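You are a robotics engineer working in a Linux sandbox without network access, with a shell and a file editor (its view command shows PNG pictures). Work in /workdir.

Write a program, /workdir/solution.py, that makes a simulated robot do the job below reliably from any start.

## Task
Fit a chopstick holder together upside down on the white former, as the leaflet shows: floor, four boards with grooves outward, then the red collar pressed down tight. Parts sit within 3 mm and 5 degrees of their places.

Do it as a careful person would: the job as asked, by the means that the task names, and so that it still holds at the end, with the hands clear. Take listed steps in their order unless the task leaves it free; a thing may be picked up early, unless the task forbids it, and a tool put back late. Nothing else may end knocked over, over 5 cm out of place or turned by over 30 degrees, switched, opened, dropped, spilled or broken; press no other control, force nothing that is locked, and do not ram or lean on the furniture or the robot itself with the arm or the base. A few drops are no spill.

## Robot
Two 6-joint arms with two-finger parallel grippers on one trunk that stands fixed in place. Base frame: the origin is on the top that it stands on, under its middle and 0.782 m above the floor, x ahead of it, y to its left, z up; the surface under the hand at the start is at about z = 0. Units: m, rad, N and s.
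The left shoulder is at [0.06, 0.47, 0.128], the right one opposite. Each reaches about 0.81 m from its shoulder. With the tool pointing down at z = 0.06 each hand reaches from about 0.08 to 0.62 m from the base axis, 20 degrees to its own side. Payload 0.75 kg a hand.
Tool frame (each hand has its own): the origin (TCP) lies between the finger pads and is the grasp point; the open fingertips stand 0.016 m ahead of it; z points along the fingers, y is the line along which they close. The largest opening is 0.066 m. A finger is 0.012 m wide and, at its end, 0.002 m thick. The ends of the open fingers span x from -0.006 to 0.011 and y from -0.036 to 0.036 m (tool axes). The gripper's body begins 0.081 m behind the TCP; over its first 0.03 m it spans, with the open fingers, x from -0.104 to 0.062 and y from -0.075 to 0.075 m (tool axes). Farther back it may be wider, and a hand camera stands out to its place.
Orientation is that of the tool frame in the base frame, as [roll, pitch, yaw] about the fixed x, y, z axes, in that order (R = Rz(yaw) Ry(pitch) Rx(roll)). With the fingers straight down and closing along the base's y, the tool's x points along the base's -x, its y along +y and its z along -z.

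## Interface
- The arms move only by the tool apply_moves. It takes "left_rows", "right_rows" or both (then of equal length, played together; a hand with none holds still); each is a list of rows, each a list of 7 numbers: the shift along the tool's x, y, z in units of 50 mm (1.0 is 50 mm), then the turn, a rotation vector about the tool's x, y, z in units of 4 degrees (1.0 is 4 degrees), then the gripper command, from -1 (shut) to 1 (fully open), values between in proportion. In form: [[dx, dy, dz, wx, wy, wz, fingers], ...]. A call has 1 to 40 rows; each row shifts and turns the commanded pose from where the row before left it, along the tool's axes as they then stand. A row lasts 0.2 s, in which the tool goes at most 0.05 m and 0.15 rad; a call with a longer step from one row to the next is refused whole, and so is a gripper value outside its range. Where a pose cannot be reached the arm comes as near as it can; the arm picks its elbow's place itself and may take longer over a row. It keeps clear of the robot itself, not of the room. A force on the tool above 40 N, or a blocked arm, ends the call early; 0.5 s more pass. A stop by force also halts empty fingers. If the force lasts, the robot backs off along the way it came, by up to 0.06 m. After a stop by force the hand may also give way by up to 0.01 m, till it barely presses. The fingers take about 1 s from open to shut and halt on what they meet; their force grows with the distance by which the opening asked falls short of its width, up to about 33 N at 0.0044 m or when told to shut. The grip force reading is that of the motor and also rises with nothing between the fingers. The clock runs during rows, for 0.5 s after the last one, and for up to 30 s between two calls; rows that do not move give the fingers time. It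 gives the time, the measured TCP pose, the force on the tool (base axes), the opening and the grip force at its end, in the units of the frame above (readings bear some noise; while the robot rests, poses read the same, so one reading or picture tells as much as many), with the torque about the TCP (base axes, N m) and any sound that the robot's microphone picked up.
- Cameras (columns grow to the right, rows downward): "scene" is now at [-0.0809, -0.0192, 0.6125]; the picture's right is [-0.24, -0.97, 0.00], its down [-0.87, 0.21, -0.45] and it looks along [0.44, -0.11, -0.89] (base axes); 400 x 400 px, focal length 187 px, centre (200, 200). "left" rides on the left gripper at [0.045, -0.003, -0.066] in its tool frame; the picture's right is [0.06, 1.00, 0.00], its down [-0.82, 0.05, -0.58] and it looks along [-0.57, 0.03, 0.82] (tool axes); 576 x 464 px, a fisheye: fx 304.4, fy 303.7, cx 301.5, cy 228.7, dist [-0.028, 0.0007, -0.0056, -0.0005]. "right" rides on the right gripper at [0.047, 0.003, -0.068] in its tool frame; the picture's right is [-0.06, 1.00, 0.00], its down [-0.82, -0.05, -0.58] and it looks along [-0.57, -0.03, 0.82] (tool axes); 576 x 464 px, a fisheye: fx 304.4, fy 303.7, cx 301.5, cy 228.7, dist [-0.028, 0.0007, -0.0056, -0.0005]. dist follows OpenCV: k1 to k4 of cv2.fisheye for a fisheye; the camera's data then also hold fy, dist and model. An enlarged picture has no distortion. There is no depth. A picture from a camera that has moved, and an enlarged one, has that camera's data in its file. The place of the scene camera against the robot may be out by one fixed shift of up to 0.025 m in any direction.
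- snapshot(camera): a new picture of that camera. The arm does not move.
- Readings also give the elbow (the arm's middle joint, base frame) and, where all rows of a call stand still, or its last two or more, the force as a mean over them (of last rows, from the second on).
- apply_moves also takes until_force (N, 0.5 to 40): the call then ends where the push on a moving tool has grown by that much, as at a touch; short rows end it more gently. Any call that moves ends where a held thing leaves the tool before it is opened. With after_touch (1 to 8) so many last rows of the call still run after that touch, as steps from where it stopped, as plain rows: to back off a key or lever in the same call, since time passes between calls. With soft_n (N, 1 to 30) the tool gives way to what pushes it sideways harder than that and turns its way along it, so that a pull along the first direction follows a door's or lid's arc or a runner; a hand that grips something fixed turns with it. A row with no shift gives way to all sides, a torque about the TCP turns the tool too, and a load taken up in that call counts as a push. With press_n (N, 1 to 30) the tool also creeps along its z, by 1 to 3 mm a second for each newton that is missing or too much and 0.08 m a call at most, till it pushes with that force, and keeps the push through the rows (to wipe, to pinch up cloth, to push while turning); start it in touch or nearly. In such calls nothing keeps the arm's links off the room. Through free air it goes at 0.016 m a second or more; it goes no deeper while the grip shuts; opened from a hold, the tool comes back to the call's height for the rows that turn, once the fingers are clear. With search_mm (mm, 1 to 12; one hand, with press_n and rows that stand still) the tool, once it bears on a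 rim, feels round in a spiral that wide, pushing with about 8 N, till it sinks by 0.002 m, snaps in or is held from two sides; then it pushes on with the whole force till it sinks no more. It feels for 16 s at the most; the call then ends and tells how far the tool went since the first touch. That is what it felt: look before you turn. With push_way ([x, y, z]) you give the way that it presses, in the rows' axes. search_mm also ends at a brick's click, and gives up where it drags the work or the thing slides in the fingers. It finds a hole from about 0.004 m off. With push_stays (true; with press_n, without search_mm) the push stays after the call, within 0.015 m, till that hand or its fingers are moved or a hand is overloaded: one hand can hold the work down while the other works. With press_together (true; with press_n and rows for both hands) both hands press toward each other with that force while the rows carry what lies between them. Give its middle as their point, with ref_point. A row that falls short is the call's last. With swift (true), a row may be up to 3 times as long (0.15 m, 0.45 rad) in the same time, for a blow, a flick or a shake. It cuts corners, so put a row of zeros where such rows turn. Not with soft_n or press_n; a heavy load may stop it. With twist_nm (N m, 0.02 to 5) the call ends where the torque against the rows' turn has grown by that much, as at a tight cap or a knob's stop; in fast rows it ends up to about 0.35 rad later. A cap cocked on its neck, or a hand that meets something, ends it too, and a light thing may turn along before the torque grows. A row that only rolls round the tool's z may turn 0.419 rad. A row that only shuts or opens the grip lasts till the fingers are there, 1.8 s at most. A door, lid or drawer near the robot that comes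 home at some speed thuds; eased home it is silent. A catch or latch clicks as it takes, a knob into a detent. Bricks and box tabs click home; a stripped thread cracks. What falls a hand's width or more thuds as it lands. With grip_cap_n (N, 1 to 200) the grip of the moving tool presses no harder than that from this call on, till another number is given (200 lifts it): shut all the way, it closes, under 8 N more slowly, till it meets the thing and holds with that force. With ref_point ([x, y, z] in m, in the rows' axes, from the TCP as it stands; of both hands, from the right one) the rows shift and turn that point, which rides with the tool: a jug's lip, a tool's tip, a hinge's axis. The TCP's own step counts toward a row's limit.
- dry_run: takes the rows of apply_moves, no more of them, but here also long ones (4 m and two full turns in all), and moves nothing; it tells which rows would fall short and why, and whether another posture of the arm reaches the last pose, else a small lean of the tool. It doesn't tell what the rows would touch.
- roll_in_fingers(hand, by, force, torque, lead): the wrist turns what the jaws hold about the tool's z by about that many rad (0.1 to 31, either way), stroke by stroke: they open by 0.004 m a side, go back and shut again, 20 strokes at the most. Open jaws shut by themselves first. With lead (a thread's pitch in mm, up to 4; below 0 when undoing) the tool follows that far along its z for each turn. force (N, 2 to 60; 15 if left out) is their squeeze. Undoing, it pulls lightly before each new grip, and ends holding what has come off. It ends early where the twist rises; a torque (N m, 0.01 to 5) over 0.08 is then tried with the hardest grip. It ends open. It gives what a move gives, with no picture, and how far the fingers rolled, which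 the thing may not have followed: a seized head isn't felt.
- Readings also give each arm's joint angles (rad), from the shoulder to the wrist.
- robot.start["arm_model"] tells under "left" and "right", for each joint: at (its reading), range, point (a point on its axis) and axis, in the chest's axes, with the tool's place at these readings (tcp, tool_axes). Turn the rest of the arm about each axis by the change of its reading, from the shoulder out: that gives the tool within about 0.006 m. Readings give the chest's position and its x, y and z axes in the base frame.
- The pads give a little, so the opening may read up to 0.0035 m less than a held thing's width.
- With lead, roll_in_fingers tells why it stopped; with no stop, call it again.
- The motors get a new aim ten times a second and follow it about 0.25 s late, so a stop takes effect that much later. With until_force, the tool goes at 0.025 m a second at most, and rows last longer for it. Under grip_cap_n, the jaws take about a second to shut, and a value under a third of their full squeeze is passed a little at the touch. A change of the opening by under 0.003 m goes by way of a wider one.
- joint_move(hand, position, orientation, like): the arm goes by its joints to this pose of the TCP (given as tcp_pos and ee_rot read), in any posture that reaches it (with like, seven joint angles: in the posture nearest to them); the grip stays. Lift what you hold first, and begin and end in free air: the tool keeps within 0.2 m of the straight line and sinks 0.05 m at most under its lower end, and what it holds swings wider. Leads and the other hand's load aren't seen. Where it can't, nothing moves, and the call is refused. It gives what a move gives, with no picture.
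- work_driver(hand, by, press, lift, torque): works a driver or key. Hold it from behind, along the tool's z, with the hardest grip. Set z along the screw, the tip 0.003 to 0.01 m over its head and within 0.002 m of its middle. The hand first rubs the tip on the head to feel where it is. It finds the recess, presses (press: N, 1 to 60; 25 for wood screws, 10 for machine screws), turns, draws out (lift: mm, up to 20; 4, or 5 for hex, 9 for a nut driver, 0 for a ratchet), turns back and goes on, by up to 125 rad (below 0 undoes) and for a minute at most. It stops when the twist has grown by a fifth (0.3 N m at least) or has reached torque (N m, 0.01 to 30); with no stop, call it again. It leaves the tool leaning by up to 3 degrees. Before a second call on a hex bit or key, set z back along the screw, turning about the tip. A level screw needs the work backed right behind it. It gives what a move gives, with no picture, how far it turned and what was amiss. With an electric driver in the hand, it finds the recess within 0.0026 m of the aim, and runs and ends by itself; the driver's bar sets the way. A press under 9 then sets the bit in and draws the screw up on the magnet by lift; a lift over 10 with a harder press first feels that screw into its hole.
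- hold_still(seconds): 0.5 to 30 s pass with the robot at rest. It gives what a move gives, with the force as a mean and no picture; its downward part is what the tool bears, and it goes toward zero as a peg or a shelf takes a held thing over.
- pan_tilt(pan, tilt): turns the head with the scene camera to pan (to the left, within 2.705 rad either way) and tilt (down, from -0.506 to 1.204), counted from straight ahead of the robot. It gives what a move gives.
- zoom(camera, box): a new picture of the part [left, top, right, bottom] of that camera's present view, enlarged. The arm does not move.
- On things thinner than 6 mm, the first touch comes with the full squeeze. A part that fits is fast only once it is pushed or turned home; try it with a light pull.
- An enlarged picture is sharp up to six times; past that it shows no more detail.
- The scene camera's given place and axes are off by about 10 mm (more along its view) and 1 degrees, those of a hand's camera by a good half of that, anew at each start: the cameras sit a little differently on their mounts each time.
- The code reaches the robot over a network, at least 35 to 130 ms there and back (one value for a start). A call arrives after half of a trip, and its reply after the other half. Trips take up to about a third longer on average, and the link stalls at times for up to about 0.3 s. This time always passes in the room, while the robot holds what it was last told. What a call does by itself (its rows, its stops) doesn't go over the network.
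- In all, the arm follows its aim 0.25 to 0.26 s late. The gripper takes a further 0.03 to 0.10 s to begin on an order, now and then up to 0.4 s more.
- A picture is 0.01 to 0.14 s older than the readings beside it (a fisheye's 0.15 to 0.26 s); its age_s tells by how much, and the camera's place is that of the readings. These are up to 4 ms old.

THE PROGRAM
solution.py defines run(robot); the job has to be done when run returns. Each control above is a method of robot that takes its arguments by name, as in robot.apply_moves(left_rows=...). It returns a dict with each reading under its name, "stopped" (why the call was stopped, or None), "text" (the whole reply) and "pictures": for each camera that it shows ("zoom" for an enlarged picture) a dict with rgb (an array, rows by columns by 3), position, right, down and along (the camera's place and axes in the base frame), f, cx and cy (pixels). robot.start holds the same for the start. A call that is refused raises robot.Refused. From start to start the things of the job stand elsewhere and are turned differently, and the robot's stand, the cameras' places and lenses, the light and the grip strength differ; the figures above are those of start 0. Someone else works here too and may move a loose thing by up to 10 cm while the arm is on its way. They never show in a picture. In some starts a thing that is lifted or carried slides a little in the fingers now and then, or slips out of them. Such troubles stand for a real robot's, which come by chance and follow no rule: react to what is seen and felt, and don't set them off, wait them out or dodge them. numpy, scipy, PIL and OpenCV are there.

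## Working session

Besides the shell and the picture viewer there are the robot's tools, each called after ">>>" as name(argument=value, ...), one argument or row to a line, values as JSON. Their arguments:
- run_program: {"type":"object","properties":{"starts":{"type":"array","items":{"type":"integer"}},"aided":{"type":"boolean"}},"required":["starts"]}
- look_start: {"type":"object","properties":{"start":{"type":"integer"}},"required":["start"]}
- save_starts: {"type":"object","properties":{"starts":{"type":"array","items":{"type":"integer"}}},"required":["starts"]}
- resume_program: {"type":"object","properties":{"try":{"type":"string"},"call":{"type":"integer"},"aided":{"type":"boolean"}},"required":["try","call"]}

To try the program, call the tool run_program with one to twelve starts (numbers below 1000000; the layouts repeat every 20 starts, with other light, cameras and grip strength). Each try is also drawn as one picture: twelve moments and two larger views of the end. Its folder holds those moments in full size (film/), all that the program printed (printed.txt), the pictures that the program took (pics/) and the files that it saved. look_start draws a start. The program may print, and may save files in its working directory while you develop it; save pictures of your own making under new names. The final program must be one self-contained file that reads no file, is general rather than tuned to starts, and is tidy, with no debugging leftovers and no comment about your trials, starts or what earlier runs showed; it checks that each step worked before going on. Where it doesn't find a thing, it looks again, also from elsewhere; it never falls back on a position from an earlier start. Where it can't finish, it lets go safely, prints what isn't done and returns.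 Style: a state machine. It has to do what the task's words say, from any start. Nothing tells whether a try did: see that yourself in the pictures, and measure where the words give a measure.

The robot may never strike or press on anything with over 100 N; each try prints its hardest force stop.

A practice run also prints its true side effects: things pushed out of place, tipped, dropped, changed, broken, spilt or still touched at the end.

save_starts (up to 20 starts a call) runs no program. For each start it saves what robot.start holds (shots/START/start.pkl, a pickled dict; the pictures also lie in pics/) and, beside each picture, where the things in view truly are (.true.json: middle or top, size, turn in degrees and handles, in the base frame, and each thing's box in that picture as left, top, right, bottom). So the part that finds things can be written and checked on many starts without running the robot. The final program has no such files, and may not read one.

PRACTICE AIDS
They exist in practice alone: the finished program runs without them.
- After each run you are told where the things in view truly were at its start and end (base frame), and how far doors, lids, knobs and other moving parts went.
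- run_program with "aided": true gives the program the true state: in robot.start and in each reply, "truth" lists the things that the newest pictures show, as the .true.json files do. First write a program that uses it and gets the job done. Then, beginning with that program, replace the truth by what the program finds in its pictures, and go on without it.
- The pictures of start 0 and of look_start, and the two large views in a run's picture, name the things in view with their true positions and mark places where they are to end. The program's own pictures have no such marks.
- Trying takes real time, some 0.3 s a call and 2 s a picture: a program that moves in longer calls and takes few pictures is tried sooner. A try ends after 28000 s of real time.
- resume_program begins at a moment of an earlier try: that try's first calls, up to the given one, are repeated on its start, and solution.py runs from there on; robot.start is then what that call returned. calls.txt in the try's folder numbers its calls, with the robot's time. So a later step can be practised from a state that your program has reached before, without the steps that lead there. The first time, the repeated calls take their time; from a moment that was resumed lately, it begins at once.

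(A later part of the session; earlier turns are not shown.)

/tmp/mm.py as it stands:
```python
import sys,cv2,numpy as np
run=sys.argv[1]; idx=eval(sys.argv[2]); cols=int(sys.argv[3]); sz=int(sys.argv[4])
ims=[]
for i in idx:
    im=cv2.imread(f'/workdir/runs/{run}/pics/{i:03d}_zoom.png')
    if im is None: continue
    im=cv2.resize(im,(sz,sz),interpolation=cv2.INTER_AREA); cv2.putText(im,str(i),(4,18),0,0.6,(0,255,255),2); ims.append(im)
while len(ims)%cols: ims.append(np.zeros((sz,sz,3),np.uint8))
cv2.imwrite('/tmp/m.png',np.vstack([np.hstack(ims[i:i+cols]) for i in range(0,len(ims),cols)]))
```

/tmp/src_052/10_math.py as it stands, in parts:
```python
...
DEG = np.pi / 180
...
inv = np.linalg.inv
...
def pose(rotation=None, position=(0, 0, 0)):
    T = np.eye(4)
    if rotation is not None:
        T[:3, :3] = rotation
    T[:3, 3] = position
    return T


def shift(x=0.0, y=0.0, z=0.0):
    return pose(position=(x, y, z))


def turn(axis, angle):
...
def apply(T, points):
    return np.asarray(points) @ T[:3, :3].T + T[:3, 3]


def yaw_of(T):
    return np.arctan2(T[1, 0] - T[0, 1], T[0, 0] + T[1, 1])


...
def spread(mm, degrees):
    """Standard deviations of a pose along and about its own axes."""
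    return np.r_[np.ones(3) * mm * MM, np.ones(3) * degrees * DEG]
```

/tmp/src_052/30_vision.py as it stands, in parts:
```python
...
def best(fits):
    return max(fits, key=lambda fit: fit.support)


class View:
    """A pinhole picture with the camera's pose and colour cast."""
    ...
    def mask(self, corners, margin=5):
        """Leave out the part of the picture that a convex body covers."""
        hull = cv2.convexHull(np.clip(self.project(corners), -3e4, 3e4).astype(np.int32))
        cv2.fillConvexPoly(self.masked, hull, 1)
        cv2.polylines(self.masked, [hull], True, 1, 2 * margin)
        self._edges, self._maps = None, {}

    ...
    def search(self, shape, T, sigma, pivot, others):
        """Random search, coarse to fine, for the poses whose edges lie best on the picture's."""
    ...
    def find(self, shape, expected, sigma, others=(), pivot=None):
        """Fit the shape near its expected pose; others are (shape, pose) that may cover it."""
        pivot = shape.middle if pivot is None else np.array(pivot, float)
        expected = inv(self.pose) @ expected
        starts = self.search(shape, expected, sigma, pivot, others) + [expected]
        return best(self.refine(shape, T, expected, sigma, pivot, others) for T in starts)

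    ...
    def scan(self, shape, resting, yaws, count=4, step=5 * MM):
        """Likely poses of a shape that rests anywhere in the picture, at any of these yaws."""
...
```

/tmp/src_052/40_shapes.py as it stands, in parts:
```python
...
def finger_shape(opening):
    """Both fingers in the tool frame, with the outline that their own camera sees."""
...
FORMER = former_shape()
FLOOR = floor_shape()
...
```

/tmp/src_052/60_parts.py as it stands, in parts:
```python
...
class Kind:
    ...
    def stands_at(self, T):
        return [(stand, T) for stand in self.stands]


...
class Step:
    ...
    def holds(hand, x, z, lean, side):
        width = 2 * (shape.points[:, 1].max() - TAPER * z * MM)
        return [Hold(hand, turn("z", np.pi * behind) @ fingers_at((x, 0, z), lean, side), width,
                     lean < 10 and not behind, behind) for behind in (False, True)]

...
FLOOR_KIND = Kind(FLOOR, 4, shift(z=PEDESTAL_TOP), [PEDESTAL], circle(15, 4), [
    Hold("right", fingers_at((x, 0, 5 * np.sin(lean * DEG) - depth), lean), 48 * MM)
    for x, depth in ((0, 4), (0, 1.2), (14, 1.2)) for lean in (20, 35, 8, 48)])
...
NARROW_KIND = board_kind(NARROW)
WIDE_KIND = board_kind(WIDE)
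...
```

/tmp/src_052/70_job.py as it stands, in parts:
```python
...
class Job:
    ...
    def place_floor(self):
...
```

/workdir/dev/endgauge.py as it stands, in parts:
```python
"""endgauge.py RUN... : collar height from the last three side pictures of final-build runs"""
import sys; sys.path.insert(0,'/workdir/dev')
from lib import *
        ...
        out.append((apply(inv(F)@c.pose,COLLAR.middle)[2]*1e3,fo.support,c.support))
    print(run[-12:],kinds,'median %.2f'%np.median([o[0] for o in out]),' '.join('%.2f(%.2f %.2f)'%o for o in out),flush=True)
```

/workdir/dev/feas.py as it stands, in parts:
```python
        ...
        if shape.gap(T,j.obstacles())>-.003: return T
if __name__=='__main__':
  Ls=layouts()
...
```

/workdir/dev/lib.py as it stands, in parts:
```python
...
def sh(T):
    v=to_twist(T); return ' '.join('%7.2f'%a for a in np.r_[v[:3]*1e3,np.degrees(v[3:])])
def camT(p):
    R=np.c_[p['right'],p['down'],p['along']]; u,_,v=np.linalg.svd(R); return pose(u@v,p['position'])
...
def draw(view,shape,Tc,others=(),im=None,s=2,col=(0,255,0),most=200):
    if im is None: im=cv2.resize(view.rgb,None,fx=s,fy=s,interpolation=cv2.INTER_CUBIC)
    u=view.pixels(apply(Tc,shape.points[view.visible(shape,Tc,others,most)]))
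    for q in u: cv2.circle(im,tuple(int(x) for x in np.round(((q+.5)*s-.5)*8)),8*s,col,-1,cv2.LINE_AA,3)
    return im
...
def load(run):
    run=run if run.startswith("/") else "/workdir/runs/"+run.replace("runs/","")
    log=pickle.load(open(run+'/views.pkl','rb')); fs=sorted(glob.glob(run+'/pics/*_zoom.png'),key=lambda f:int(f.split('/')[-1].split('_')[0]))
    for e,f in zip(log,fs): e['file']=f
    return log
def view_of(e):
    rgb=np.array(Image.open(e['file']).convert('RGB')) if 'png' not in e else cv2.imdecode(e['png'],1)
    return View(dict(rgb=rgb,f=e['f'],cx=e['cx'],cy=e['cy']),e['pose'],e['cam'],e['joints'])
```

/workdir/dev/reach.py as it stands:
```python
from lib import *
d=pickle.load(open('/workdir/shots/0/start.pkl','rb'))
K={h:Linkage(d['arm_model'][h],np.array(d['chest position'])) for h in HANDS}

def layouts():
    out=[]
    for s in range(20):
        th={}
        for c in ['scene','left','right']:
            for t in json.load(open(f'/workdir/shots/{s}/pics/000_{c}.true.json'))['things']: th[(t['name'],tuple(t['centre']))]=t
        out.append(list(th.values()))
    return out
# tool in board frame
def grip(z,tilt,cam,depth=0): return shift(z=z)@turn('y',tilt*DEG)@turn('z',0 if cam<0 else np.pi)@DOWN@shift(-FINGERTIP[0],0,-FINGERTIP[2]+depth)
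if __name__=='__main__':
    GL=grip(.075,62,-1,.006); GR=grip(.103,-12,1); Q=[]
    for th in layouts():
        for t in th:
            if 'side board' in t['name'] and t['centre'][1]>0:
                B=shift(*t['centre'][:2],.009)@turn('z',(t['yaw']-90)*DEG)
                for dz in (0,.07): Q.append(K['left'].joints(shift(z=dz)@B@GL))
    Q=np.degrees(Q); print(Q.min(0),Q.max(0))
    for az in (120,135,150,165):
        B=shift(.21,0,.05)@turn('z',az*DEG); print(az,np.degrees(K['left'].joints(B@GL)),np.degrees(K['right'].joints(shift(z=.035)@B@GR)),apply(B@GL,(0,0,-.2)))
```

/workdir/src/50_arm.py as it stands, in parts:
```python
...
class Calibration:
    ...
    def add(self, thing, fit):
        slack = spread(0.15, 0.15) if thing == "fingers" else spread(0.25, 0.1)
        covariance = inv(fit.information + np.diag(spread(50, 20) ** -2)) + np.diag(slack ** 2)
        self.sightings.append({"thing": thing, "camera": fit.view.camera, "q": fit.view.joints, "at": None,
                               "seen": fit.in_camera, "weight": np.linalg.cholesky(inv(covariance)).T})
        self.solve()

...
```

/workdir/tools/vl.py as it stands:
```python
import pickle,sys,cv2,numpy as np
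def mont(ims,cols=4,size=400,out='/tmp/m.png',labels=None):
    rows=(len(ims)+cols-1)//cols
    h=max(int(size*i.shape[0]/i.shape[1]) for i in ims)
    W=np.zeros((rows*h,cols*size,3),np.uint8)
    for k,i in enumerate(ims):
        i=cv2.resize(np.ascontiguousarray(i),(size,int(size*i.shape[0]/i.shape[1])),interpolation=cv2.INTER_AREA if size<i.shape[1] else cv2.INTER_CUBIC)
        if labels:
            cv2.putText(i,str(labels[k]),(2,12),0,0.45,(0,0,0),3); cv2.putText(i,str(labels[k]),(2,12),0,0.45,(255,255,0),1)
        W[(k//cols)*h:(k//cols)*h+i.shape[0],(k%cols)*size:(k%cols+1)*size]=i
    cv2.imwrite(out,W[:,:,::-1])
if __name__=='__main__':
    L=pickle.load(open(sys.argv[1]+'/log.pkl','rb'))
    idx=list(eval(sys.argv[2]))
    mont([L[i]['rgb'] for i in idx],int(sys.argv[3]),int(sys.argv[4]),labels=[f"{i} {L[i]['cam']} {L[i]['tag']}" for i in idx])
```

```bash
cd /workdir && awk '/>> pick floor/,/>> pick right/' runs/053_start828/out.txt | cut -c1-140; echo; awk '/>> hand_over/,/>> place/' runs/053_start820/out.txt | grep -v settle | cut -c1-140 | head -30; python3 - <<'E'
import json
for r,ii in (('052_start828',(74,79,85,89,94,97,99)),):
    for i in ii:
        m=json.load(open(f'/workdir/runs/{r}/pics/{i:03d}_zoom.json')); print(i,m['position'],m['along'],m['f'],m['age_s'])
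E
sed -n 58,90p runs/052_start828/calls.txt | tr '\n' ';'
```

```text
>> pick floor call 64 pic 33 t 86.9
    . pic 33 right FLOOR sup 0.98 d [1.3 1.0 -0.1 | -1.2 -0.6 0.0]
    ~ settle right 1.8 -> 0.8 in 4 call 72
    . pic 34 right FLOOR sup 0.95 d [-0.2 -0.2 0.2 | -0.1 0.2 0.0]
    ~ settle right 0.9 -> 0.8 in 1 call 75
    . pic 35 right FLOOR sup 0.91 d [0.0 -0.2 0.2 | -0.1 0.1 0.0]
    # grip right 47.6 F 27.7 moved [0.1 -0.0 -0.0 | 0.0 -0.0 0.0] call 77
    . pic 36 right FLOOR sup 0.90 d [0.2 -0.4 0.2 | -0.2 -0.0 2.1]
    . pic 36 right FLOOR sup 0.91 d [0.2 -0.4 0.3 | -0.2 -0.0 2.1]
>> place_floor floor call 79 pic 37 t 116.0
    . pic 37 right FLOOR sup 0.90 d [0.0 0.0 -0.0 | -0.0 0.0 -0.0]
    . pic 37 right FLOOR sup 0.90 d [0.0 0.0 -0.0 | -0.0 0.0 -0.0]
    . pic 37 right FORMER sup 0.96 d [-0.2 -0.1 0.5 | 0.2 -0.1 -0.1]
    = held vs seat [0.7 1.2 26.5 | -0.3 -0.6 -0.0] [0.1, 1.7, 0.7]
    ~ settle right 0.4 -> 0.4 in 0 call 84
    . pic 38 right FLOOR sup 0.93 d [-0.0 -0.0 0.0 | -0.1 0.0 0.0]
    . pic 38 right FLOOR sup 0.93 d [-0.0 -0.0 0.0 | -0.1 0.1 0.0]
    . pic 38 right FORMER sup 0.96 d [0.1 -0.2 0.8 | 0.2 -0.1 -0.1]
    = held vs seat [0.2 -0.1 9.4 | -0.2 0.1 0.1] [0.6, -0.1, 2.3]
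    . pic 39 right FLOOR sup 0.94 d [0.0 -0.0 0.0 | -0.0 -0.1 0.0]
    . pic 39 right FLOOR sup 0.94 d [0.0 -0.0 0.0 | -0.0 -0.1 0.0]
    . pic 39 right FORMER sup 0.95 d [0.2 0.1 0.5 | 0.2 -0.1 -0.1]
    = held vs seat [0.8 0.5 7.2 | 0.0 -0.1 0.2] [-0.5, -0.5, 1.7]
    # grip right 66.1 F 0.1 moved [0.6 0.2 1.3 | -0.0 0.1 0.1] call 88
>> review right narrow board call 89 pic 40 t 127.5
    . pic 40 right FORMER sup 0.86 d [-0.0 -0.1 0.1 | -0.0 -0.1 0.1]
    . pic 40 right FLOOR sup 0.98 d [-0.3 0.3 1.3 | 0.3 0.9 -0.5]
   REVIEW [-0.2 0.3 1.3|0.3 0.9 -0.5]
>> pick right narrow board call 93 pic 41 t 132.0

>> hand_over left narrow board call 162 pic 55 t 227.4
    . pic 55 left NARROW sup 0.86 d [0.0 -0.0 0.0 | -0.0 -0.0 -0.0]
    . pic 55 left NARROW sup 0.86 d [0.0 -0.0 0.0 | -0.0 -0.0 -0.0]
    . pic 56 right NARROW sup 0.89 d [-1.8 -0.2 0.4 | 0.2 -0.4 -0.3]
    . pic 57 right NARROW sup 0.87 d [-0.1 -0.0 0.3 | 0.0 0.0 -0.0]
    . pic 58 right NARROW sup 0.84 d [-0.4 -0.6 1.1 | -0.2 0.4 0.1]
    # grip right 47.5 F 32.9 moved [-0.0 -0.0 1.7 | -0.1 0.0 0.0] call 174
    # grip left 65.6 F 0.0 moved [0.8 0.5 0.1 | -0.0 0.4 -0.1] call 175
    . pic 59 right NARROW sup 0.84 d [-0.1 0.5 1.3 | 0.3 -0.3 0.1]
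    . pic 59 right NARROW sup 0.84 d [-0.1 0.5 1.4 | 0.3 -0.3 0.1]
>> finish left narrow board call 182 pic 60 t 259.2
    # grip right 65.6 F 0.0 moved [-0.1 0.2 1.3 | -0.1 0.0 0.1] call 188
Not in place: left narrow board, near wide board, far wide board, collar.
cpu 22 s, 60 pictures
74 [0.0999, 0.0878, 0.0985] [0.9972, -0.0258, -0.0704] 549.3 0.187
79 [0.1055, 0.0897, 0.0638] [0.9967, -0.0291, -0.0755] 478.7 0.185
85 [0.106, 0.0901, 0.0514] [0.9961, -0.0291, -0.0835] 493.6 0.185
89 [0.1052, 0.0895, 0.087] [0.9954, -0.034, -0.0897] 493.2 0.181
94 [0.2689, -0.1863, 0.1631] [0.0228, 0.99, -0.139] 454.0 0.157
97 [0.2682, -0.1868, 0.14] [0.022, 0.9904, -0.1361] 383.3 0.157
99 [0.269, -0.1856, 0.1386] [0.0256, 0.9922, -0.122] 383.8 0.174
58 95.5 s joint_move;59 100.2 s apply_moves;60 100.3 s zoom;61 102.1 s apply_moves;62 103.1 s apply_moves;63 104.1 s apply_moves;64 105.2 s apply_moves;65 105.3 s zoom;66 106.8 s apply_moves;67 107.8 s apply_moves;68 108.9 s apply_moves;69 109.9 s apply_moves;70 110.0 s zoom;71 111.8 s apply_moves;72 113.8 s apply_moves;73 113.9 s zoom;74 115.7 s apply_moves;75 116.5 s joint_move;76 121.8 s apply_moves;77 121.9 s zoom;78 123.5 s apply_moves;79 124.5 s apply_moves;80 124.6 s zoom;81 125.8 s apply_moves;82 125.9 s zoom;83 127.9 s apply_moves;84 129.7 s apply_moves;85 130.5 s joint_move;86 136.1 s apply_moves;87 136.3 s zoom;88 137.2 s joint_move;89 139.1 s apply_moves;90 139.2 s zoom;
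```

```bash
cd /workdir && cat > /tmp/f828.py <<'E'
import sys; sys.path.insert(0,'/workdir/dev')
from lib import *
log=load('053_start828')
ims=[];labs=[]
for i,k in ((94,37),(97,38),(99,39)):
    m=json.load(open(f'/workdir/runs/052_start828/pics/{i:03d}_zoom.json')); e=log[k]
    m0=json.load(open(e['file'][:-3]+'json'))
    C=e['pose']@inv(camT(m0))@camT(m)
    v=View(dict(rgb=np.array(Image.open(f'/workdir/runs/052_start828/pics/{i:03d}_zoom.png').convert('RGB')),f=m['f'],cx=m['cx'],cy=m['cy']),C,'right')
    fl=[f for f in e['fits'] if f['shape']=='FLOOR'][0]; fo=[f for f in e['fits'] if f['shape']=='FORMER'][0]
    tool=C@inv(e['mounts']['right'])
    for p in finger_shape(.0476).pieces: v.mask(apply(tool,p),12)
    a=v.find(FLOOR,C@fl['in_camera'],spread(3,3)); b=v.find(FORMER,fo['pose']@fo['in_camera'],spread(3,[.3,.3,.6]),[(FLOOR,a.pose)])
    print(i,'%.2f %.2f'%(a.support,b.support),sh(inv(b.pose)@a.pose), 'former yaw',np.degrees(yaw_of(b.pose)))
    im=draw(v,FLOOR,a.in_camera); draw(v,FORMER,b.in_camera,[(FLOOR,a.pose)],im,col=(0,255,255)); ims.append(im); labs.append(str(i))
for k in (37,38,39): ims.append(view_of(log[k]).rgb); labs.append('rerun %d'%k)
mont(ims,3,500,labels=labs)
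E
python3 /tmp/f828.py; sed -n 38,53p src/40_shapes.py; python3 - <<'E'
import glob,re
import numpy as np
rows=[]
for f in sorted(glob.glob('/workdir/runs/0[2-5]*/out.txt')):
    t=open(f).read()
    for m in re.finditer(r'>> place_floor(.*?)>> (\w+)(.*?)>>',t,re.S):
        h=re.findall(r'held vs seat \[(\S+) (\S+) (\S+)',m[1]); r=re.search(r'REVIEW (.*)',m[3])
        if h and m[2]=='review': rows.append([float(x) for x in h[-1]]+[bool(r and r[1].strip())])
a=np.array(rows); print(len(a),'ok',a[:,3].sum()); r=np.hypot(a[:,0],a[:,1])
print('lateral pct',np.percentile(r,[50,75,90,97,100]).round(2),'height pct',np.percentile(a[:,2],[0,10,25,50,75,90,100]).round(1)); print(a[a[:,3]==0])
E
```

```text
94 0.60 0.49    0.29    3.67  151.46   20.65   27.70  -83.66 former yaw 0.17185039142717148
97 0.57 0.58    0.15    9.25  114.39   15.39   18.96  -86.91 former yaw 0.05442524154340284
99 0.58 0.51    2.02    6.41  115.58    9.56   14.47  -86.98 former yaw 0.30430348863619844

def solid(pieces):
    """A shape that is only kept clear of, never looked for."""
    edges = [piece[[face[k - 1], face[k]]] for piece in pieces for face in ConvexHull(piece).simplices
             for k in range(3)]
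    return Shape(edges, pieces=pieces, spacing=10 * MM)


def former_shape():
    foot, top, plate = square(29.55, 14), square(24.45, 114), square(64.7, 13.3)
    edges = ring(plate) + ring(square(46.25, 24)) + ring(square(39.15, 24))
    edges += ring(top) + list(zip(foot, top)) + ring(circle(2.3, 119))
    pieces = [np.r_[foot, top], np.r_[square(64.7, 0), plate]]
    return Shape(edges, pieces=pieces + frame_walls([(35.6, 14), (46.25, 14), (46.25, 24), (39.15, 24)]))


75 ok 75.0
lateral pct [0.58 0.92 1.2  1.33 1.43] height pct [-0.8  3.4  4.6  5.9  7.2  8.1  8.7]
[]
```

View /tmp/m.png

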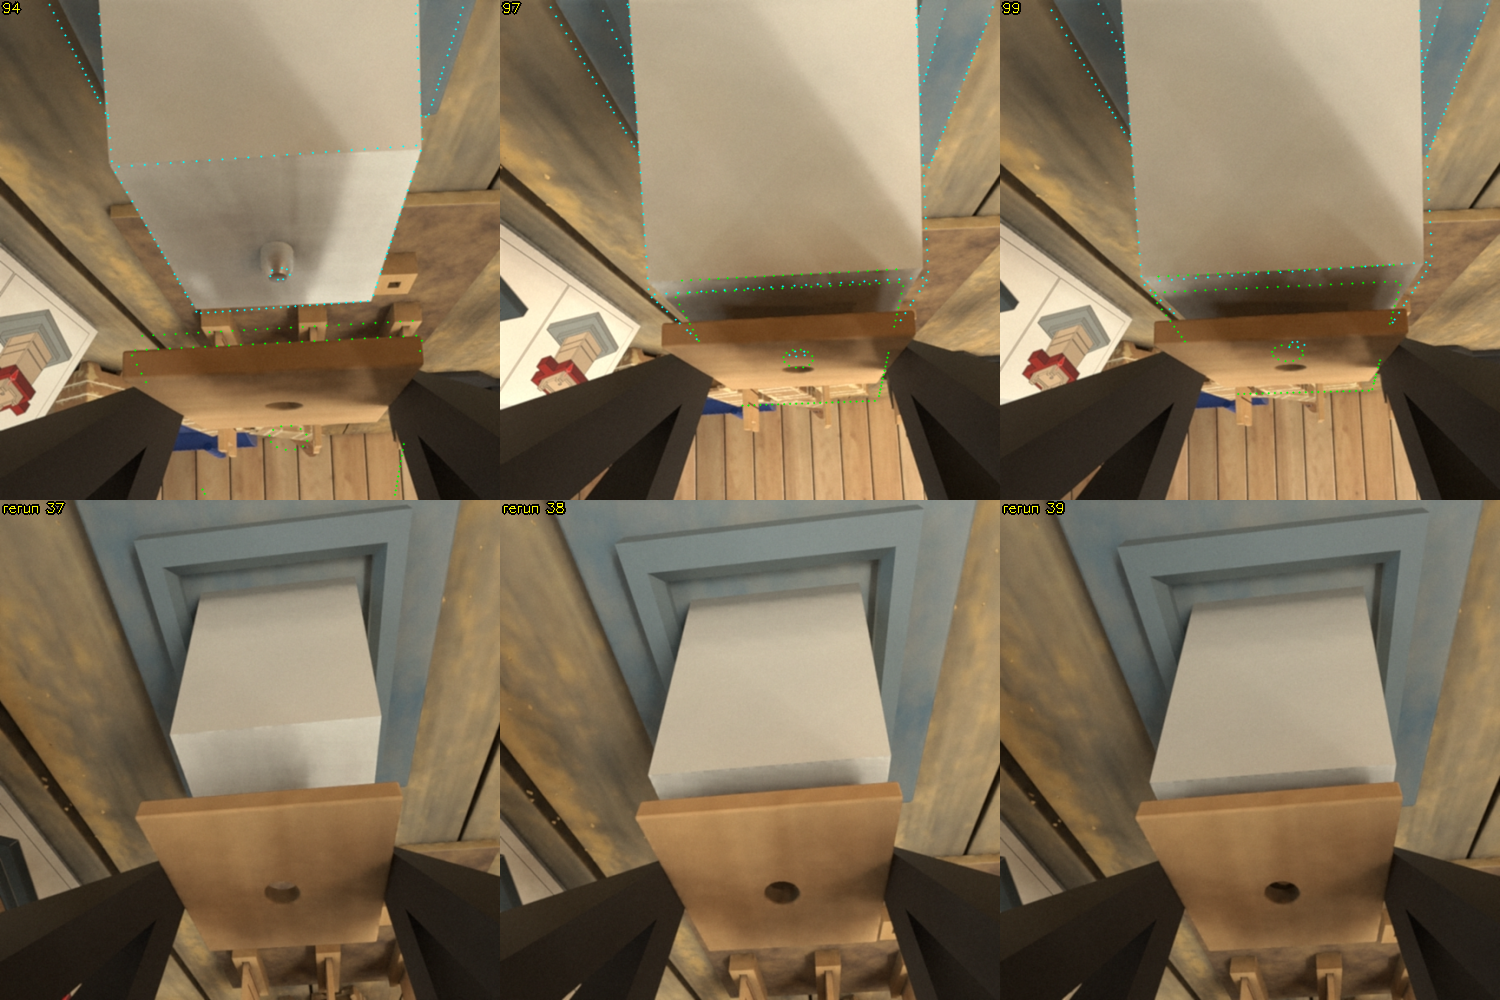

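```bash
cd /workdir && cat > /tmp/f828.py <<'E'
import sys; sys.path.insert(0,'/workdir/dev')
from lib import *
log=load('053_start828')
ims=[];labs=[]
def view(i,k,opening):
    m=json.load(open(f'/workdir/runs/052_start828/pics/{i:03d}_zoom.json')); e=log[k]
    m0=json.load(open(e['file'][:-3]+'json'))
    C=camT(m)@inv(camT(m0))@e['pose']
    v=View(dict(rgb=np.array(Image.open(f'/workdir/runs/052_start828/pics/{i:03d}_zoom.png').convert('RGB')),f=m['f'],cx=m['cx'],cy=m['cy']),C,'right')
    tool=C@inv(e['mounts']['right'])
    for p in finger_shape(opening).pieces: v.mask(apply(tool,p),8)
    return v,tool,e
if __name__=='__main__':
  for i,k in ((94,37),(97,38),(99,39)):
    v,tool,e=view(i,k,.0476)
    a=v.find(FLOOR,tool@inv(FLOOR_KIND.holds[3].tool),spread(6,4)); a=v.find(FLOOR,a.pose,spread(2,2))
    b=best(v.find(FORMER,shift(x,y,0)@e['former'],spread(6,3),[(FLOOR,a.pose)]) for x in (-.005,0,.005) for y in (-.005,0,.005)); b=v.find(FORMER,b.pose,spread(3,2),[(FLOOR,a.pose)])
    R=inv(b.pose@shift(z=.114))@a.pose; R=R@turn('z',-np.round(yaw_of(R)/(np.pi/2))*np.pi/2)
    print(i,'%.2f %.2f'%(a.support,b.support),sh(R),'| former',sh(inv(e['former'])@b.pose))
    im=draw(v,FLOOR,a.in_camera); draw(v,FORMER,b.in_camera,[(FLOOR,a.pose)],im,col=(0,255,255)); ims.append(im); labs.append(str(i))
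  for i in (105,109,113):
    v,tool,e=view(i,40,.066)
    b=best(v.find(FORMER,T,spread(7,[3,3,4])) for T in v.scan(FORMER,np.eye(4),np.arange(-12,13,6)*DEG,2)+[e['former']])
    seat=b.pose@shift(z=.114)
    a=best(v.find(FLOOR,seat@turn('z',az)@shift(.006,0,.004)@turn('y',12*DEG)@turn('z',-az),spread([4,4,1.5],6)) for az in np.arange(6)*60*DEG)
    print(i,'%.2f %.2f'%(a.support,b.support),sh(inv(seat)@a.pose))
    im=draw(v,FLOOR,a.in_camera); draw(v,FORMER,b.in_camera,[(FLOOR,a.pose)],im,col=(0,255,255)); ims.append(im); labs.append(str(i))
  mont(ims,3,500,labels=labs)
E
python3 /tmp/f828.py; cat $(ls runs/053_start828/pics/*_zoom.json | sed -n 36p); echo; cat dev/feas.py | head -40; cat dev/mkres2.py
```

```text
94 0.69 0.84   -4.57   10.88   32.48   -9.96    0.18    1.62 | former   -6.19   -6.20   -5.05   -1.12    0.87    1.26
97 0.67 0.71   -3.72   19.43    8.36  -10.64    0.55    1.28 | former   -6.58   -5.70   -5.23   -0.99    0.94    1.34
99 0.78 0.87    0.50    3.48    6.87    1.20   -0.40   -0.22 | former   -6.11   -5.06   -5.32   -0.68    0.90    0.90
105 0.83 0.58    1.22   -0.63    6.22  -11.88   -0.21    1.58
109 0.92 0.61    1.96   11.35    4.39  -18.64    0.93    1.88
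113 0.97 0.71    0.95    6.09    6.34  -13.99   -0.27    1.70
{"position": [0.1943, 0.0108, 0.0855], "right": [-0.9975, 0.0703, -0.0032], "down": [0.0369, 0.5605, 0.8273], "along": [0.06, 0.8252, -0.5618], "f": 513.7, "cx": 345.2, "cy": 385.4, "age_s": 0.186}
"""how often a dropped part can be gripped (synthetic poses)"""
from plan import *
rng=np.random.default_rng(0)
def state(L,k):
    j=job_for(L)
    if j.former is None: return None,None
    uniq=[]
    for p in j.loose:
        if all(apart(p.pose,q.pose)>.01 for q in uniq): uniq.append(p)
    j.loose=uniq
    for step in j.steps[:k+1]:
        ps=sorted(j.found(step.kind),key=lambda p:(p.pose[1,3]>-.1,p.pose[0,3]))
        if not ps: return None,None
        p=ps[0]; j.loose.remove(p)
        if step is not j.steps[k]: step.seen=step.seat
    return j,p
def sample(j,p,mode):
    shape=p.kind.shape; a=p.pose[:3,3]*(1,1,0); F=j.former[:3,3]
    for _ in range(200):
        if mode=='near': c=a+np.r_[rng.normal(size=2)*.045,0]
        else:
            mid=np.array([.21,0,0]) if p.kind.is_board and a[1]>0 else (a+F)/2; s=rng.random()*2
            c=(a+(mid-a)*s if s<1 else mid+(F-mid)*(s-1))+np.r_[rng.normal(size=2)*(.06 if p.kind.is_board else .025),0]
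        R=turn('z',rng.random()*6.283)@(turn('y',rng.choice([-1,1])*np.pi/2) if p.kind.is_board else np.eye(4))
        R=from_twist(np.r_[0,0,0,rng.normal(size=2)*.08,0])@R
        T=shift(*c)@R@shift(*-shape.middle); T=shift(z=.006-apply(T,shape.points)[:,2].min())@T
        if shape.gap(T,j.obstacles())>-.003: return T
if __name__=='__main__':
  Ls=layouts()
  for k in eval(sys.argv[1]):
    for mode in ('near','way'):
        res=[]; t0=time.time()
        for L in Ls*int(sys.argv[2]):
            j,p=state(L,k)
            if j is None: continue
            T=sample(j,p,mode)
            if T is None: continue
            q=Loose(p.kind,T,True); j.loose.append(q)
            w=next(j.ways_to_take(q,-4e-3),None)
            res.append('%s%d'%(w[0].hand[0],p.kind.holds.index(w[0])) if w else 'P' if next(j.ways_to_push(q),None) else 'X')
"""mkres2.py RUN PIC NDONE : stub that restores a run's state before the pick whose hover picture is PIC -> /tmp/res.py"""
import sys; sys.path.insert(0,'/workdir/dev')
from lib import *
whites={c:[] for c in ('left','right','scene')}
for e in load(sys.argv[1]):
    fs=[f for f in e['fits'] if f['shape']=='FORMER' and f['support']>.75 and e['tag']=='calibrate']
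    if fs:
        f=max(fs,key=lambda f:f['support']); v=view_of(e); v.pose=f['pose']; w=np.median(v.colours(apply(f['pose']@f['in_camera'],circle(15,114))),axis=0); whites[e['cam']].append((w/w.mean()).tolist())
e=pickle.load(open('/workdir/runs/%s/views.pkl'%sys.argv[1],'rb'))[int(sys.argv[2])]
f=e['fits'][0]; T=f['pose']@f['in_camera']
stands=', '.join(f"({n}, np.array({P.tolist()}))" for n,P in f['others'] if n in('RACK','PEDESTAL'))
open('/tmp/res.py','w').write(f'''

def _restore(self):
    c=self.rig.calibration; self.rig.tag='resume'
    c.mounts={{k:np.array(v) for k,v in { {k:v.tolist() for k,v in e['mounts'].items()} }.items()}}
    c.x=np.array({e['x'].tolist()}); self.former=self.former_seen=np.array({e['former'].tolist()})
    self.calibrated=set(self.arms); self.rig.whites={whites}
    for s in self.steps[:{sys.argv[3]}]: s.seen=s.seat
    self.stands=[{stands}]
    self.loose=[Loose(self.step.kind,np.array({T.tolist()}),True)]
    {sys.argv[4] if len(sys.argv)>4 else ''}
    return State.PICK
Job.calibrate=_restore
MOST_TROUBLES=4
Job.place_board=lambda self: State.FINISH
Job.finish=lambda self: None
_ri=Rig.__init__
def _ri2(self,robot):
    for c in ('left','right','scene'): robot.start['pictures'].update(robot.snapshot(camera=c)['pictures'])
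    _ri(self,robot)
Rig.__init__=_ri2
''')
```

View /tmp/m.png

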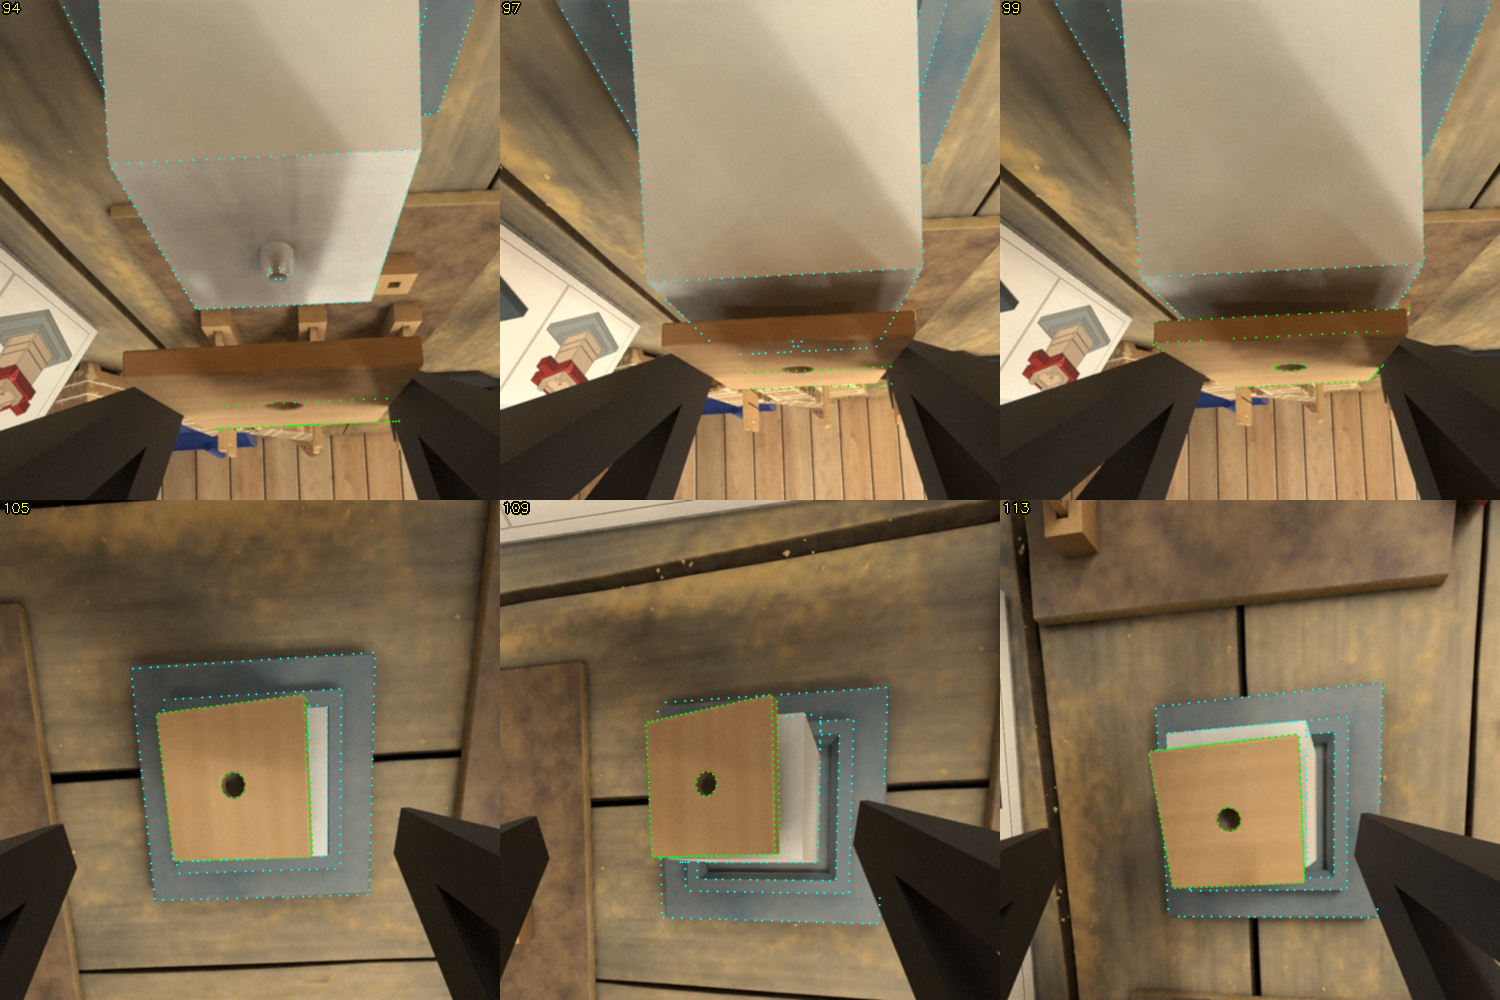

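```bash
cd /workdir && cat dev/plan.py; grep LOOSE runs/053_start828/out.txt; python3 /tmp/mm.py 052_start828 "[55,56,57,58,59,60,61,62,63,64,65,67,68,69,70,226,228,229]" 6 250
```

```text
"""offline Job with true layouts"""
from reach import *
class Fake:
    Refused=KeyError
    def __init__(s): s.start=d
def job_for(L):
    j=Job(Fake()); j.calibrated=set(j.arms)
    for t in L:
        c=t['centre']; yaw=t['turn']*DEG if 'turn' in t else next(v for k,v in t.items() if 'yaw' in k or 'turn' in k)*DEG if any('yaw' in k or 'turn' in k for k in t) else 0
        if t['name']=='gluing former': j.former=shift(c[0],c[1])@turn('z',yaw+np.pi/2)
        if 'side board' in t['name']:
            T=shift(c[0],c[1],.009)@turn('z',yaw-np.pi/2); j.loose.append(Loose(NARROW_KIND if 'narrow' in t['name'] else WIDE_KIND,T,False)); j.stands.append((RACK,T))
        if t['name']=='floor piece': j.loose.append(Loose(FLOOR_KIND,shift(c[0],c[1],.025)@turn('z',yaw),False)); j.stands+=FLOOR_KIND.stands_at(j.loose[-1].pose)
        if 'collar' in t['name']: j.loose.append(Loose(COLLAR_KIND,shift(c[0],c[1],.009)@turn('z',yaw),False))
    return j
if __name__=='__main__':
  for s,L in enumerate(layouts()):
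    j=job_for(L); out=[]; t0=time.time()
    if j.former is None: print(s,'no former'); continue
    for step in j.steps:
        parts=sorted([p for p in j.loose if p.kind is step.kind],key=lambda p:p.pose[1,3])
        ways=[(p,*w) for p in parts for w in islice(j.ways_to_take(p,-5e-4),1)]
        if not ways: out.append('NONE(%d)'%len(parts)); step.seen=step.seat; continue
        p,h,T=ways[0]; j.loose.remove(p); o=f'{h.hand[0]}{step.kind.holds.index(h)}'
        if not h.can_place:
            S,h2=j.exchange(step.kind,h,j.obstacles()); o+='@%d'%next((i for i,P in enumerate(HAND_OVER_STAGES) if alike(P@turn('z',np.pi*h.behind),S)),-1)
        out.append(o); step.seen=step.seat
    print(s,j.former[:2,3],out,'%.1fs'%(time.time()-t0))
   LOOSE [('FLOOR', '[201.2 78.6 26.2 | 0.6 -1.3 -0.8]', False), ('NARROW', '[178.2 175.2 8.2 | -0.3 -0.4 179.3]', False), ('NARROW', '[378.5 -295.7 8.6 | -0.7 0.6 176.8]', False), ('WIDE', '[259.2 174.2 8.0 | -0.6 -0.3 179.4]', False), ('WIDE', '[340.1 173.3 7.8 | -0.7 -0.3 179.3]', False), ('COLLAR', '[168.9 -304.7 10.3 | -9.4 -1.9 143.0]', False)]
```

View /tmp/m.png

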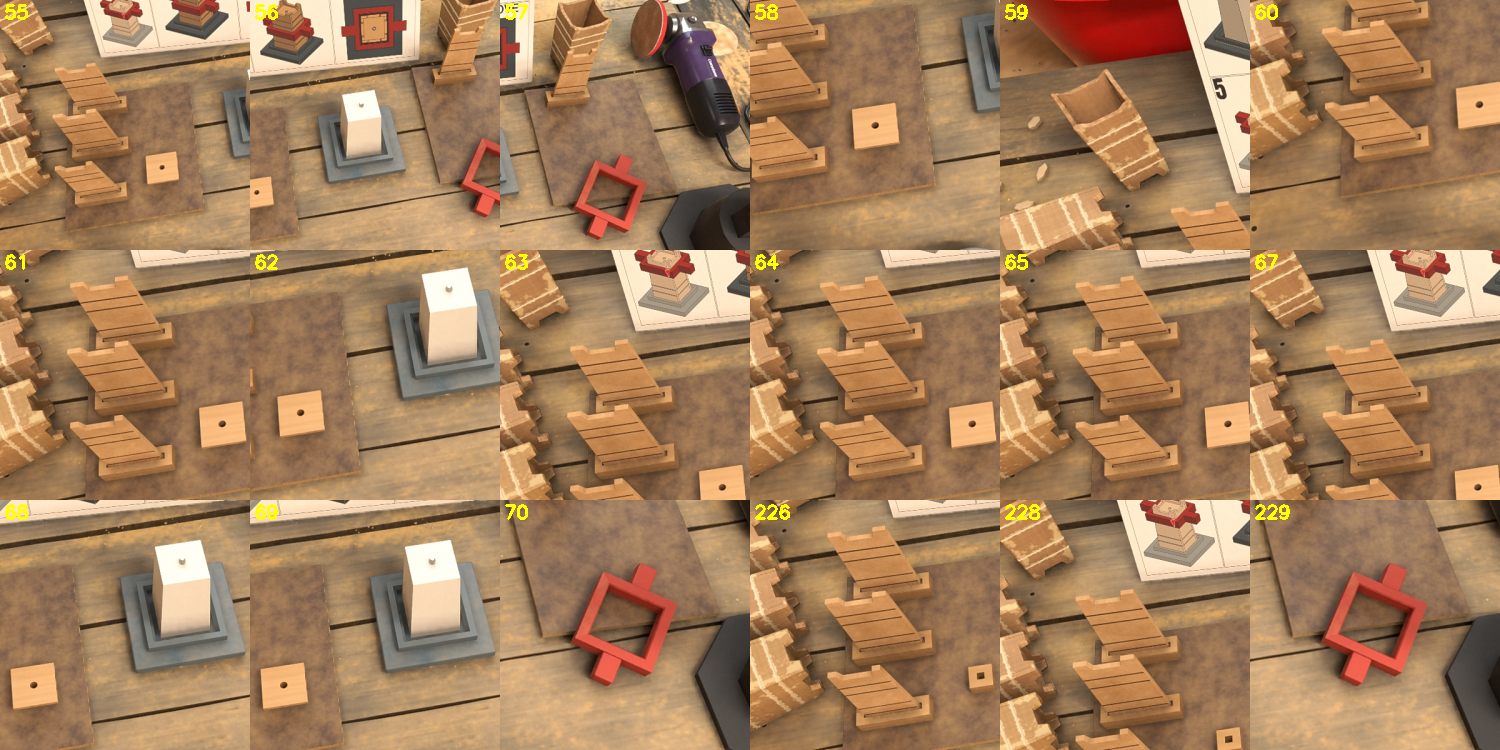

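```bash
cd /workdir && cat > /tmp/g828.py <<'E'
import sys; sys.path.insert(0,'/workdir/dev')
from lib import *
log=load('053_start828')
ims=[];labs=[]
for n,e in enumerate(log):
    if e['tag']=='survey' and 0<len(e['fits'])<5:
        f=e['fits'][0]; print(n,f['shape'],['%.2f'%g['support'] for g in e['fits']],sh(f['pose']@f['in_camera']))
e0=next(e for e in log if e['tag']=='survey')
def view(i):
    m=json.load(open(f'/workdir/runs/052_start828/pics/{i:03d}_zoom.json'))
    return View(dict(rgb=np.array(Image.open(f'/workdir/runs/052_start828/pics/{i:03d}_zoom.png').convert('RGB')),f=m['f'],cx=m['cx'],cy=m['cy']),e0['pose'])
for wide,closes,kind in ((55,(62,),NARROW_KIND),(55,(68,69),WIDE_KIND),(56,(68,69),WIDE_KIND)):
    v=view(wide); shape=kind.shape
    g=v.scan(shape,kind.rest,np.arange(0,360,15)*DEG,10); g+=[T@turn('z',np.pi) for T in g]
    for T in g:
        if not -.06<T[1,3]<.06: continue
        f=v.find(shape,T,spread([5,5,2],[1,1,7]),kind.stands_at(T))
        if f.support>.6:
            for c in closes:
                w=view(c); h=w.find(shape,f.pose,spread(2,2),[(FORMER,e0['former'])]+kind.stands_at(f.pose)); print(wide,c,'%.2f %.2f shown %.2f'%(f.support,h.support,h.shown),sh(h.pose))
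                if h.support>.68: ims.append(draw(w,shape,h.in_camera)); labs.append('%d %.2f'%(c,h.support))
mont(ims[:6],3,450,labels=labs[:6])
E
python3 /tmp/g828.py; cat dev/trays.py | head -30
```

```text
15 FLOOR ['0.81']  201.17   78.63   26.18    0.60   -1.27   -0.83
16 FLOOR ['0.70']  583.18  312.77   25.57   -1.97    0.94   23.29
17 NARROW ['0.88', '0.71']  178.22  175.25    8.21   -0.33   -0.40  179.26
18 NARROW ['0.76']  258.59  168.99    8.94   -0.63   -0.58  179.53
19 NARROW ['0.76']  211.34   -6.05    9.68    1.49   -0.36    0.90
20 NARROW ['0.75']  339.60  167.81    8.41   -0.77   -0.33  179.33
21 NARROW ['0.46']  229.99  295.14    9.28    4.21    1.59  101.05
22 NARROW ['0.62']  257.75  168.36    8.83    0.18   -0.02   -0.56
23 NARROW ['0.87', '0.66']  378.46 -295.71    8.61   -0.75    0.56  176.77
24 NARROW ['0.48']  228.15  -32.65    8.75   -0.62   -1.24  -90.22
25 NARROW ['0.48']  496.05 -368.40    7.09    2.18    0.74 -170.99
26 NARROW ['0.60']  228.30  -32.77    8.79   -1.33    0.63   89.73
27 WIDE ['0.93', '0.71']  259.19  174.25    8.02   -0.56   -0.28  179.35
28 WIDE ['0.91', '0.73']  340.12  173.33    7.79   -0.70   -0.28  179.29
29 WIDE ['0.69']  210.71   -0.81    9.24    1.34    0.13    0.59
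30 WIDE ['0.44']  234.90  -32.77    6.62    1.54   -3.37  -90.28
31 WIDE ['0.57']  234.79  -32.94    7.81   -1.51    0.50   89.68
32 COLLAR ['0.77']  168.92 -304.74   10.29   -9.43   -1.90  142.96
55 62 0.75 0.77 shown 0.40  211.22   -6.06    9.57    1.49   -0.26    0.87
55 68 0.66 0.61 shown 0.07  234.67  -32.86    6.36   -3.35   -1.50   89.63
55 69 0.66 0.61 shown 0.07  234.73  -32.92    6.48   -3.44   -1.47   89.66
55 68 0.71 0.68 shown 0.41  211.00   -0.90    9.39    1.27   -0.10    0.90
55 69 0.71 0.68 shown 0.41  210.96   -0.92    9.63    1.22   -0.16    0.89
55 68 0.71 0.45 shown 0.08  237.54  -32.85    8.69   -1.03   -0.94  -90.30
55 69 0.71 0.44 shown 0.08  237.63  -32.79    8.75   -0.95   -0.91  -90.41
56 68 0.68 0.45 shown 0.08  234.86  -32.80    8.15   -0.39   -1.50  -90.32
56 69 0.68 0.44 shown 0.08  234.54  -32.80    7.96   -0.47   -1.41  -90.35
56 68 0.63 0.61 shown 0.07  234.44  -32.86    6.66   -3.25   -1.37   89.66
56 69 0.63 0.58 shown 0.07  234.73  -32.89    8.08   -1.51    0.43   89.62
"""first-stage tray search on saved surveys: which true upright parts are missed"""
from plan import *
K=dict(narrow=NARROW_KIND,wide=WIDE_KIND,floor=FLOOR_KIND,collar=COLLAR_KIND); n=0; sup=[]
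for r in sorted(glob.glob('/workdir/runs/02[4-9]_*'))[int(sys.argv[1])::2]:
    if not glob.glob(r+'/views.pkl') or r[-12:-9] in('027','028'): continue
    log=load(r); sv=[i for i,e in enumerate(log) if e['tag']=='survey' and log[i-1]['tag']!='survey']
    for i in sv[:4]:
        views=[view_of(log[i+k]) for k in range(3)]; F=log[i]['former']
        th={tuple(t['centre']):t for k in range(3) for t in log[i+k]['truth'] if 'side board' in t['name'] and t['tilt']<5 and norm(t['centre'][:2]-F[:2,3])>.08}
        for name in ('narrow','wide'):
            kind=K[name]; shape=kind.shape
            cand=[(v,k,T) for v in views for k,T in enumerate(v.scan(shape,kind.rest,np.arange(0,360,15)*DEG,6))]
            for c,t in th.items():
                if name not in t['name']: continue
                near=[(v.find(shape,T,spread([5,5,2],[1,1,7]),kind.stands_at(T)).support,k,np.degrees(yaw_of(T))) for v,k,T in cand if norm(T[:2,3]-c[:2])<.025]
                s=max(near,default=(0,)); sup.append(s[0])
                if s[0]<.7: print(r[-12:],i,name,c,np.round(near,2).tolist(),flush=True)
print(len(sup),np.mean(sup),np.mean(np.array(sup)<.62))
```

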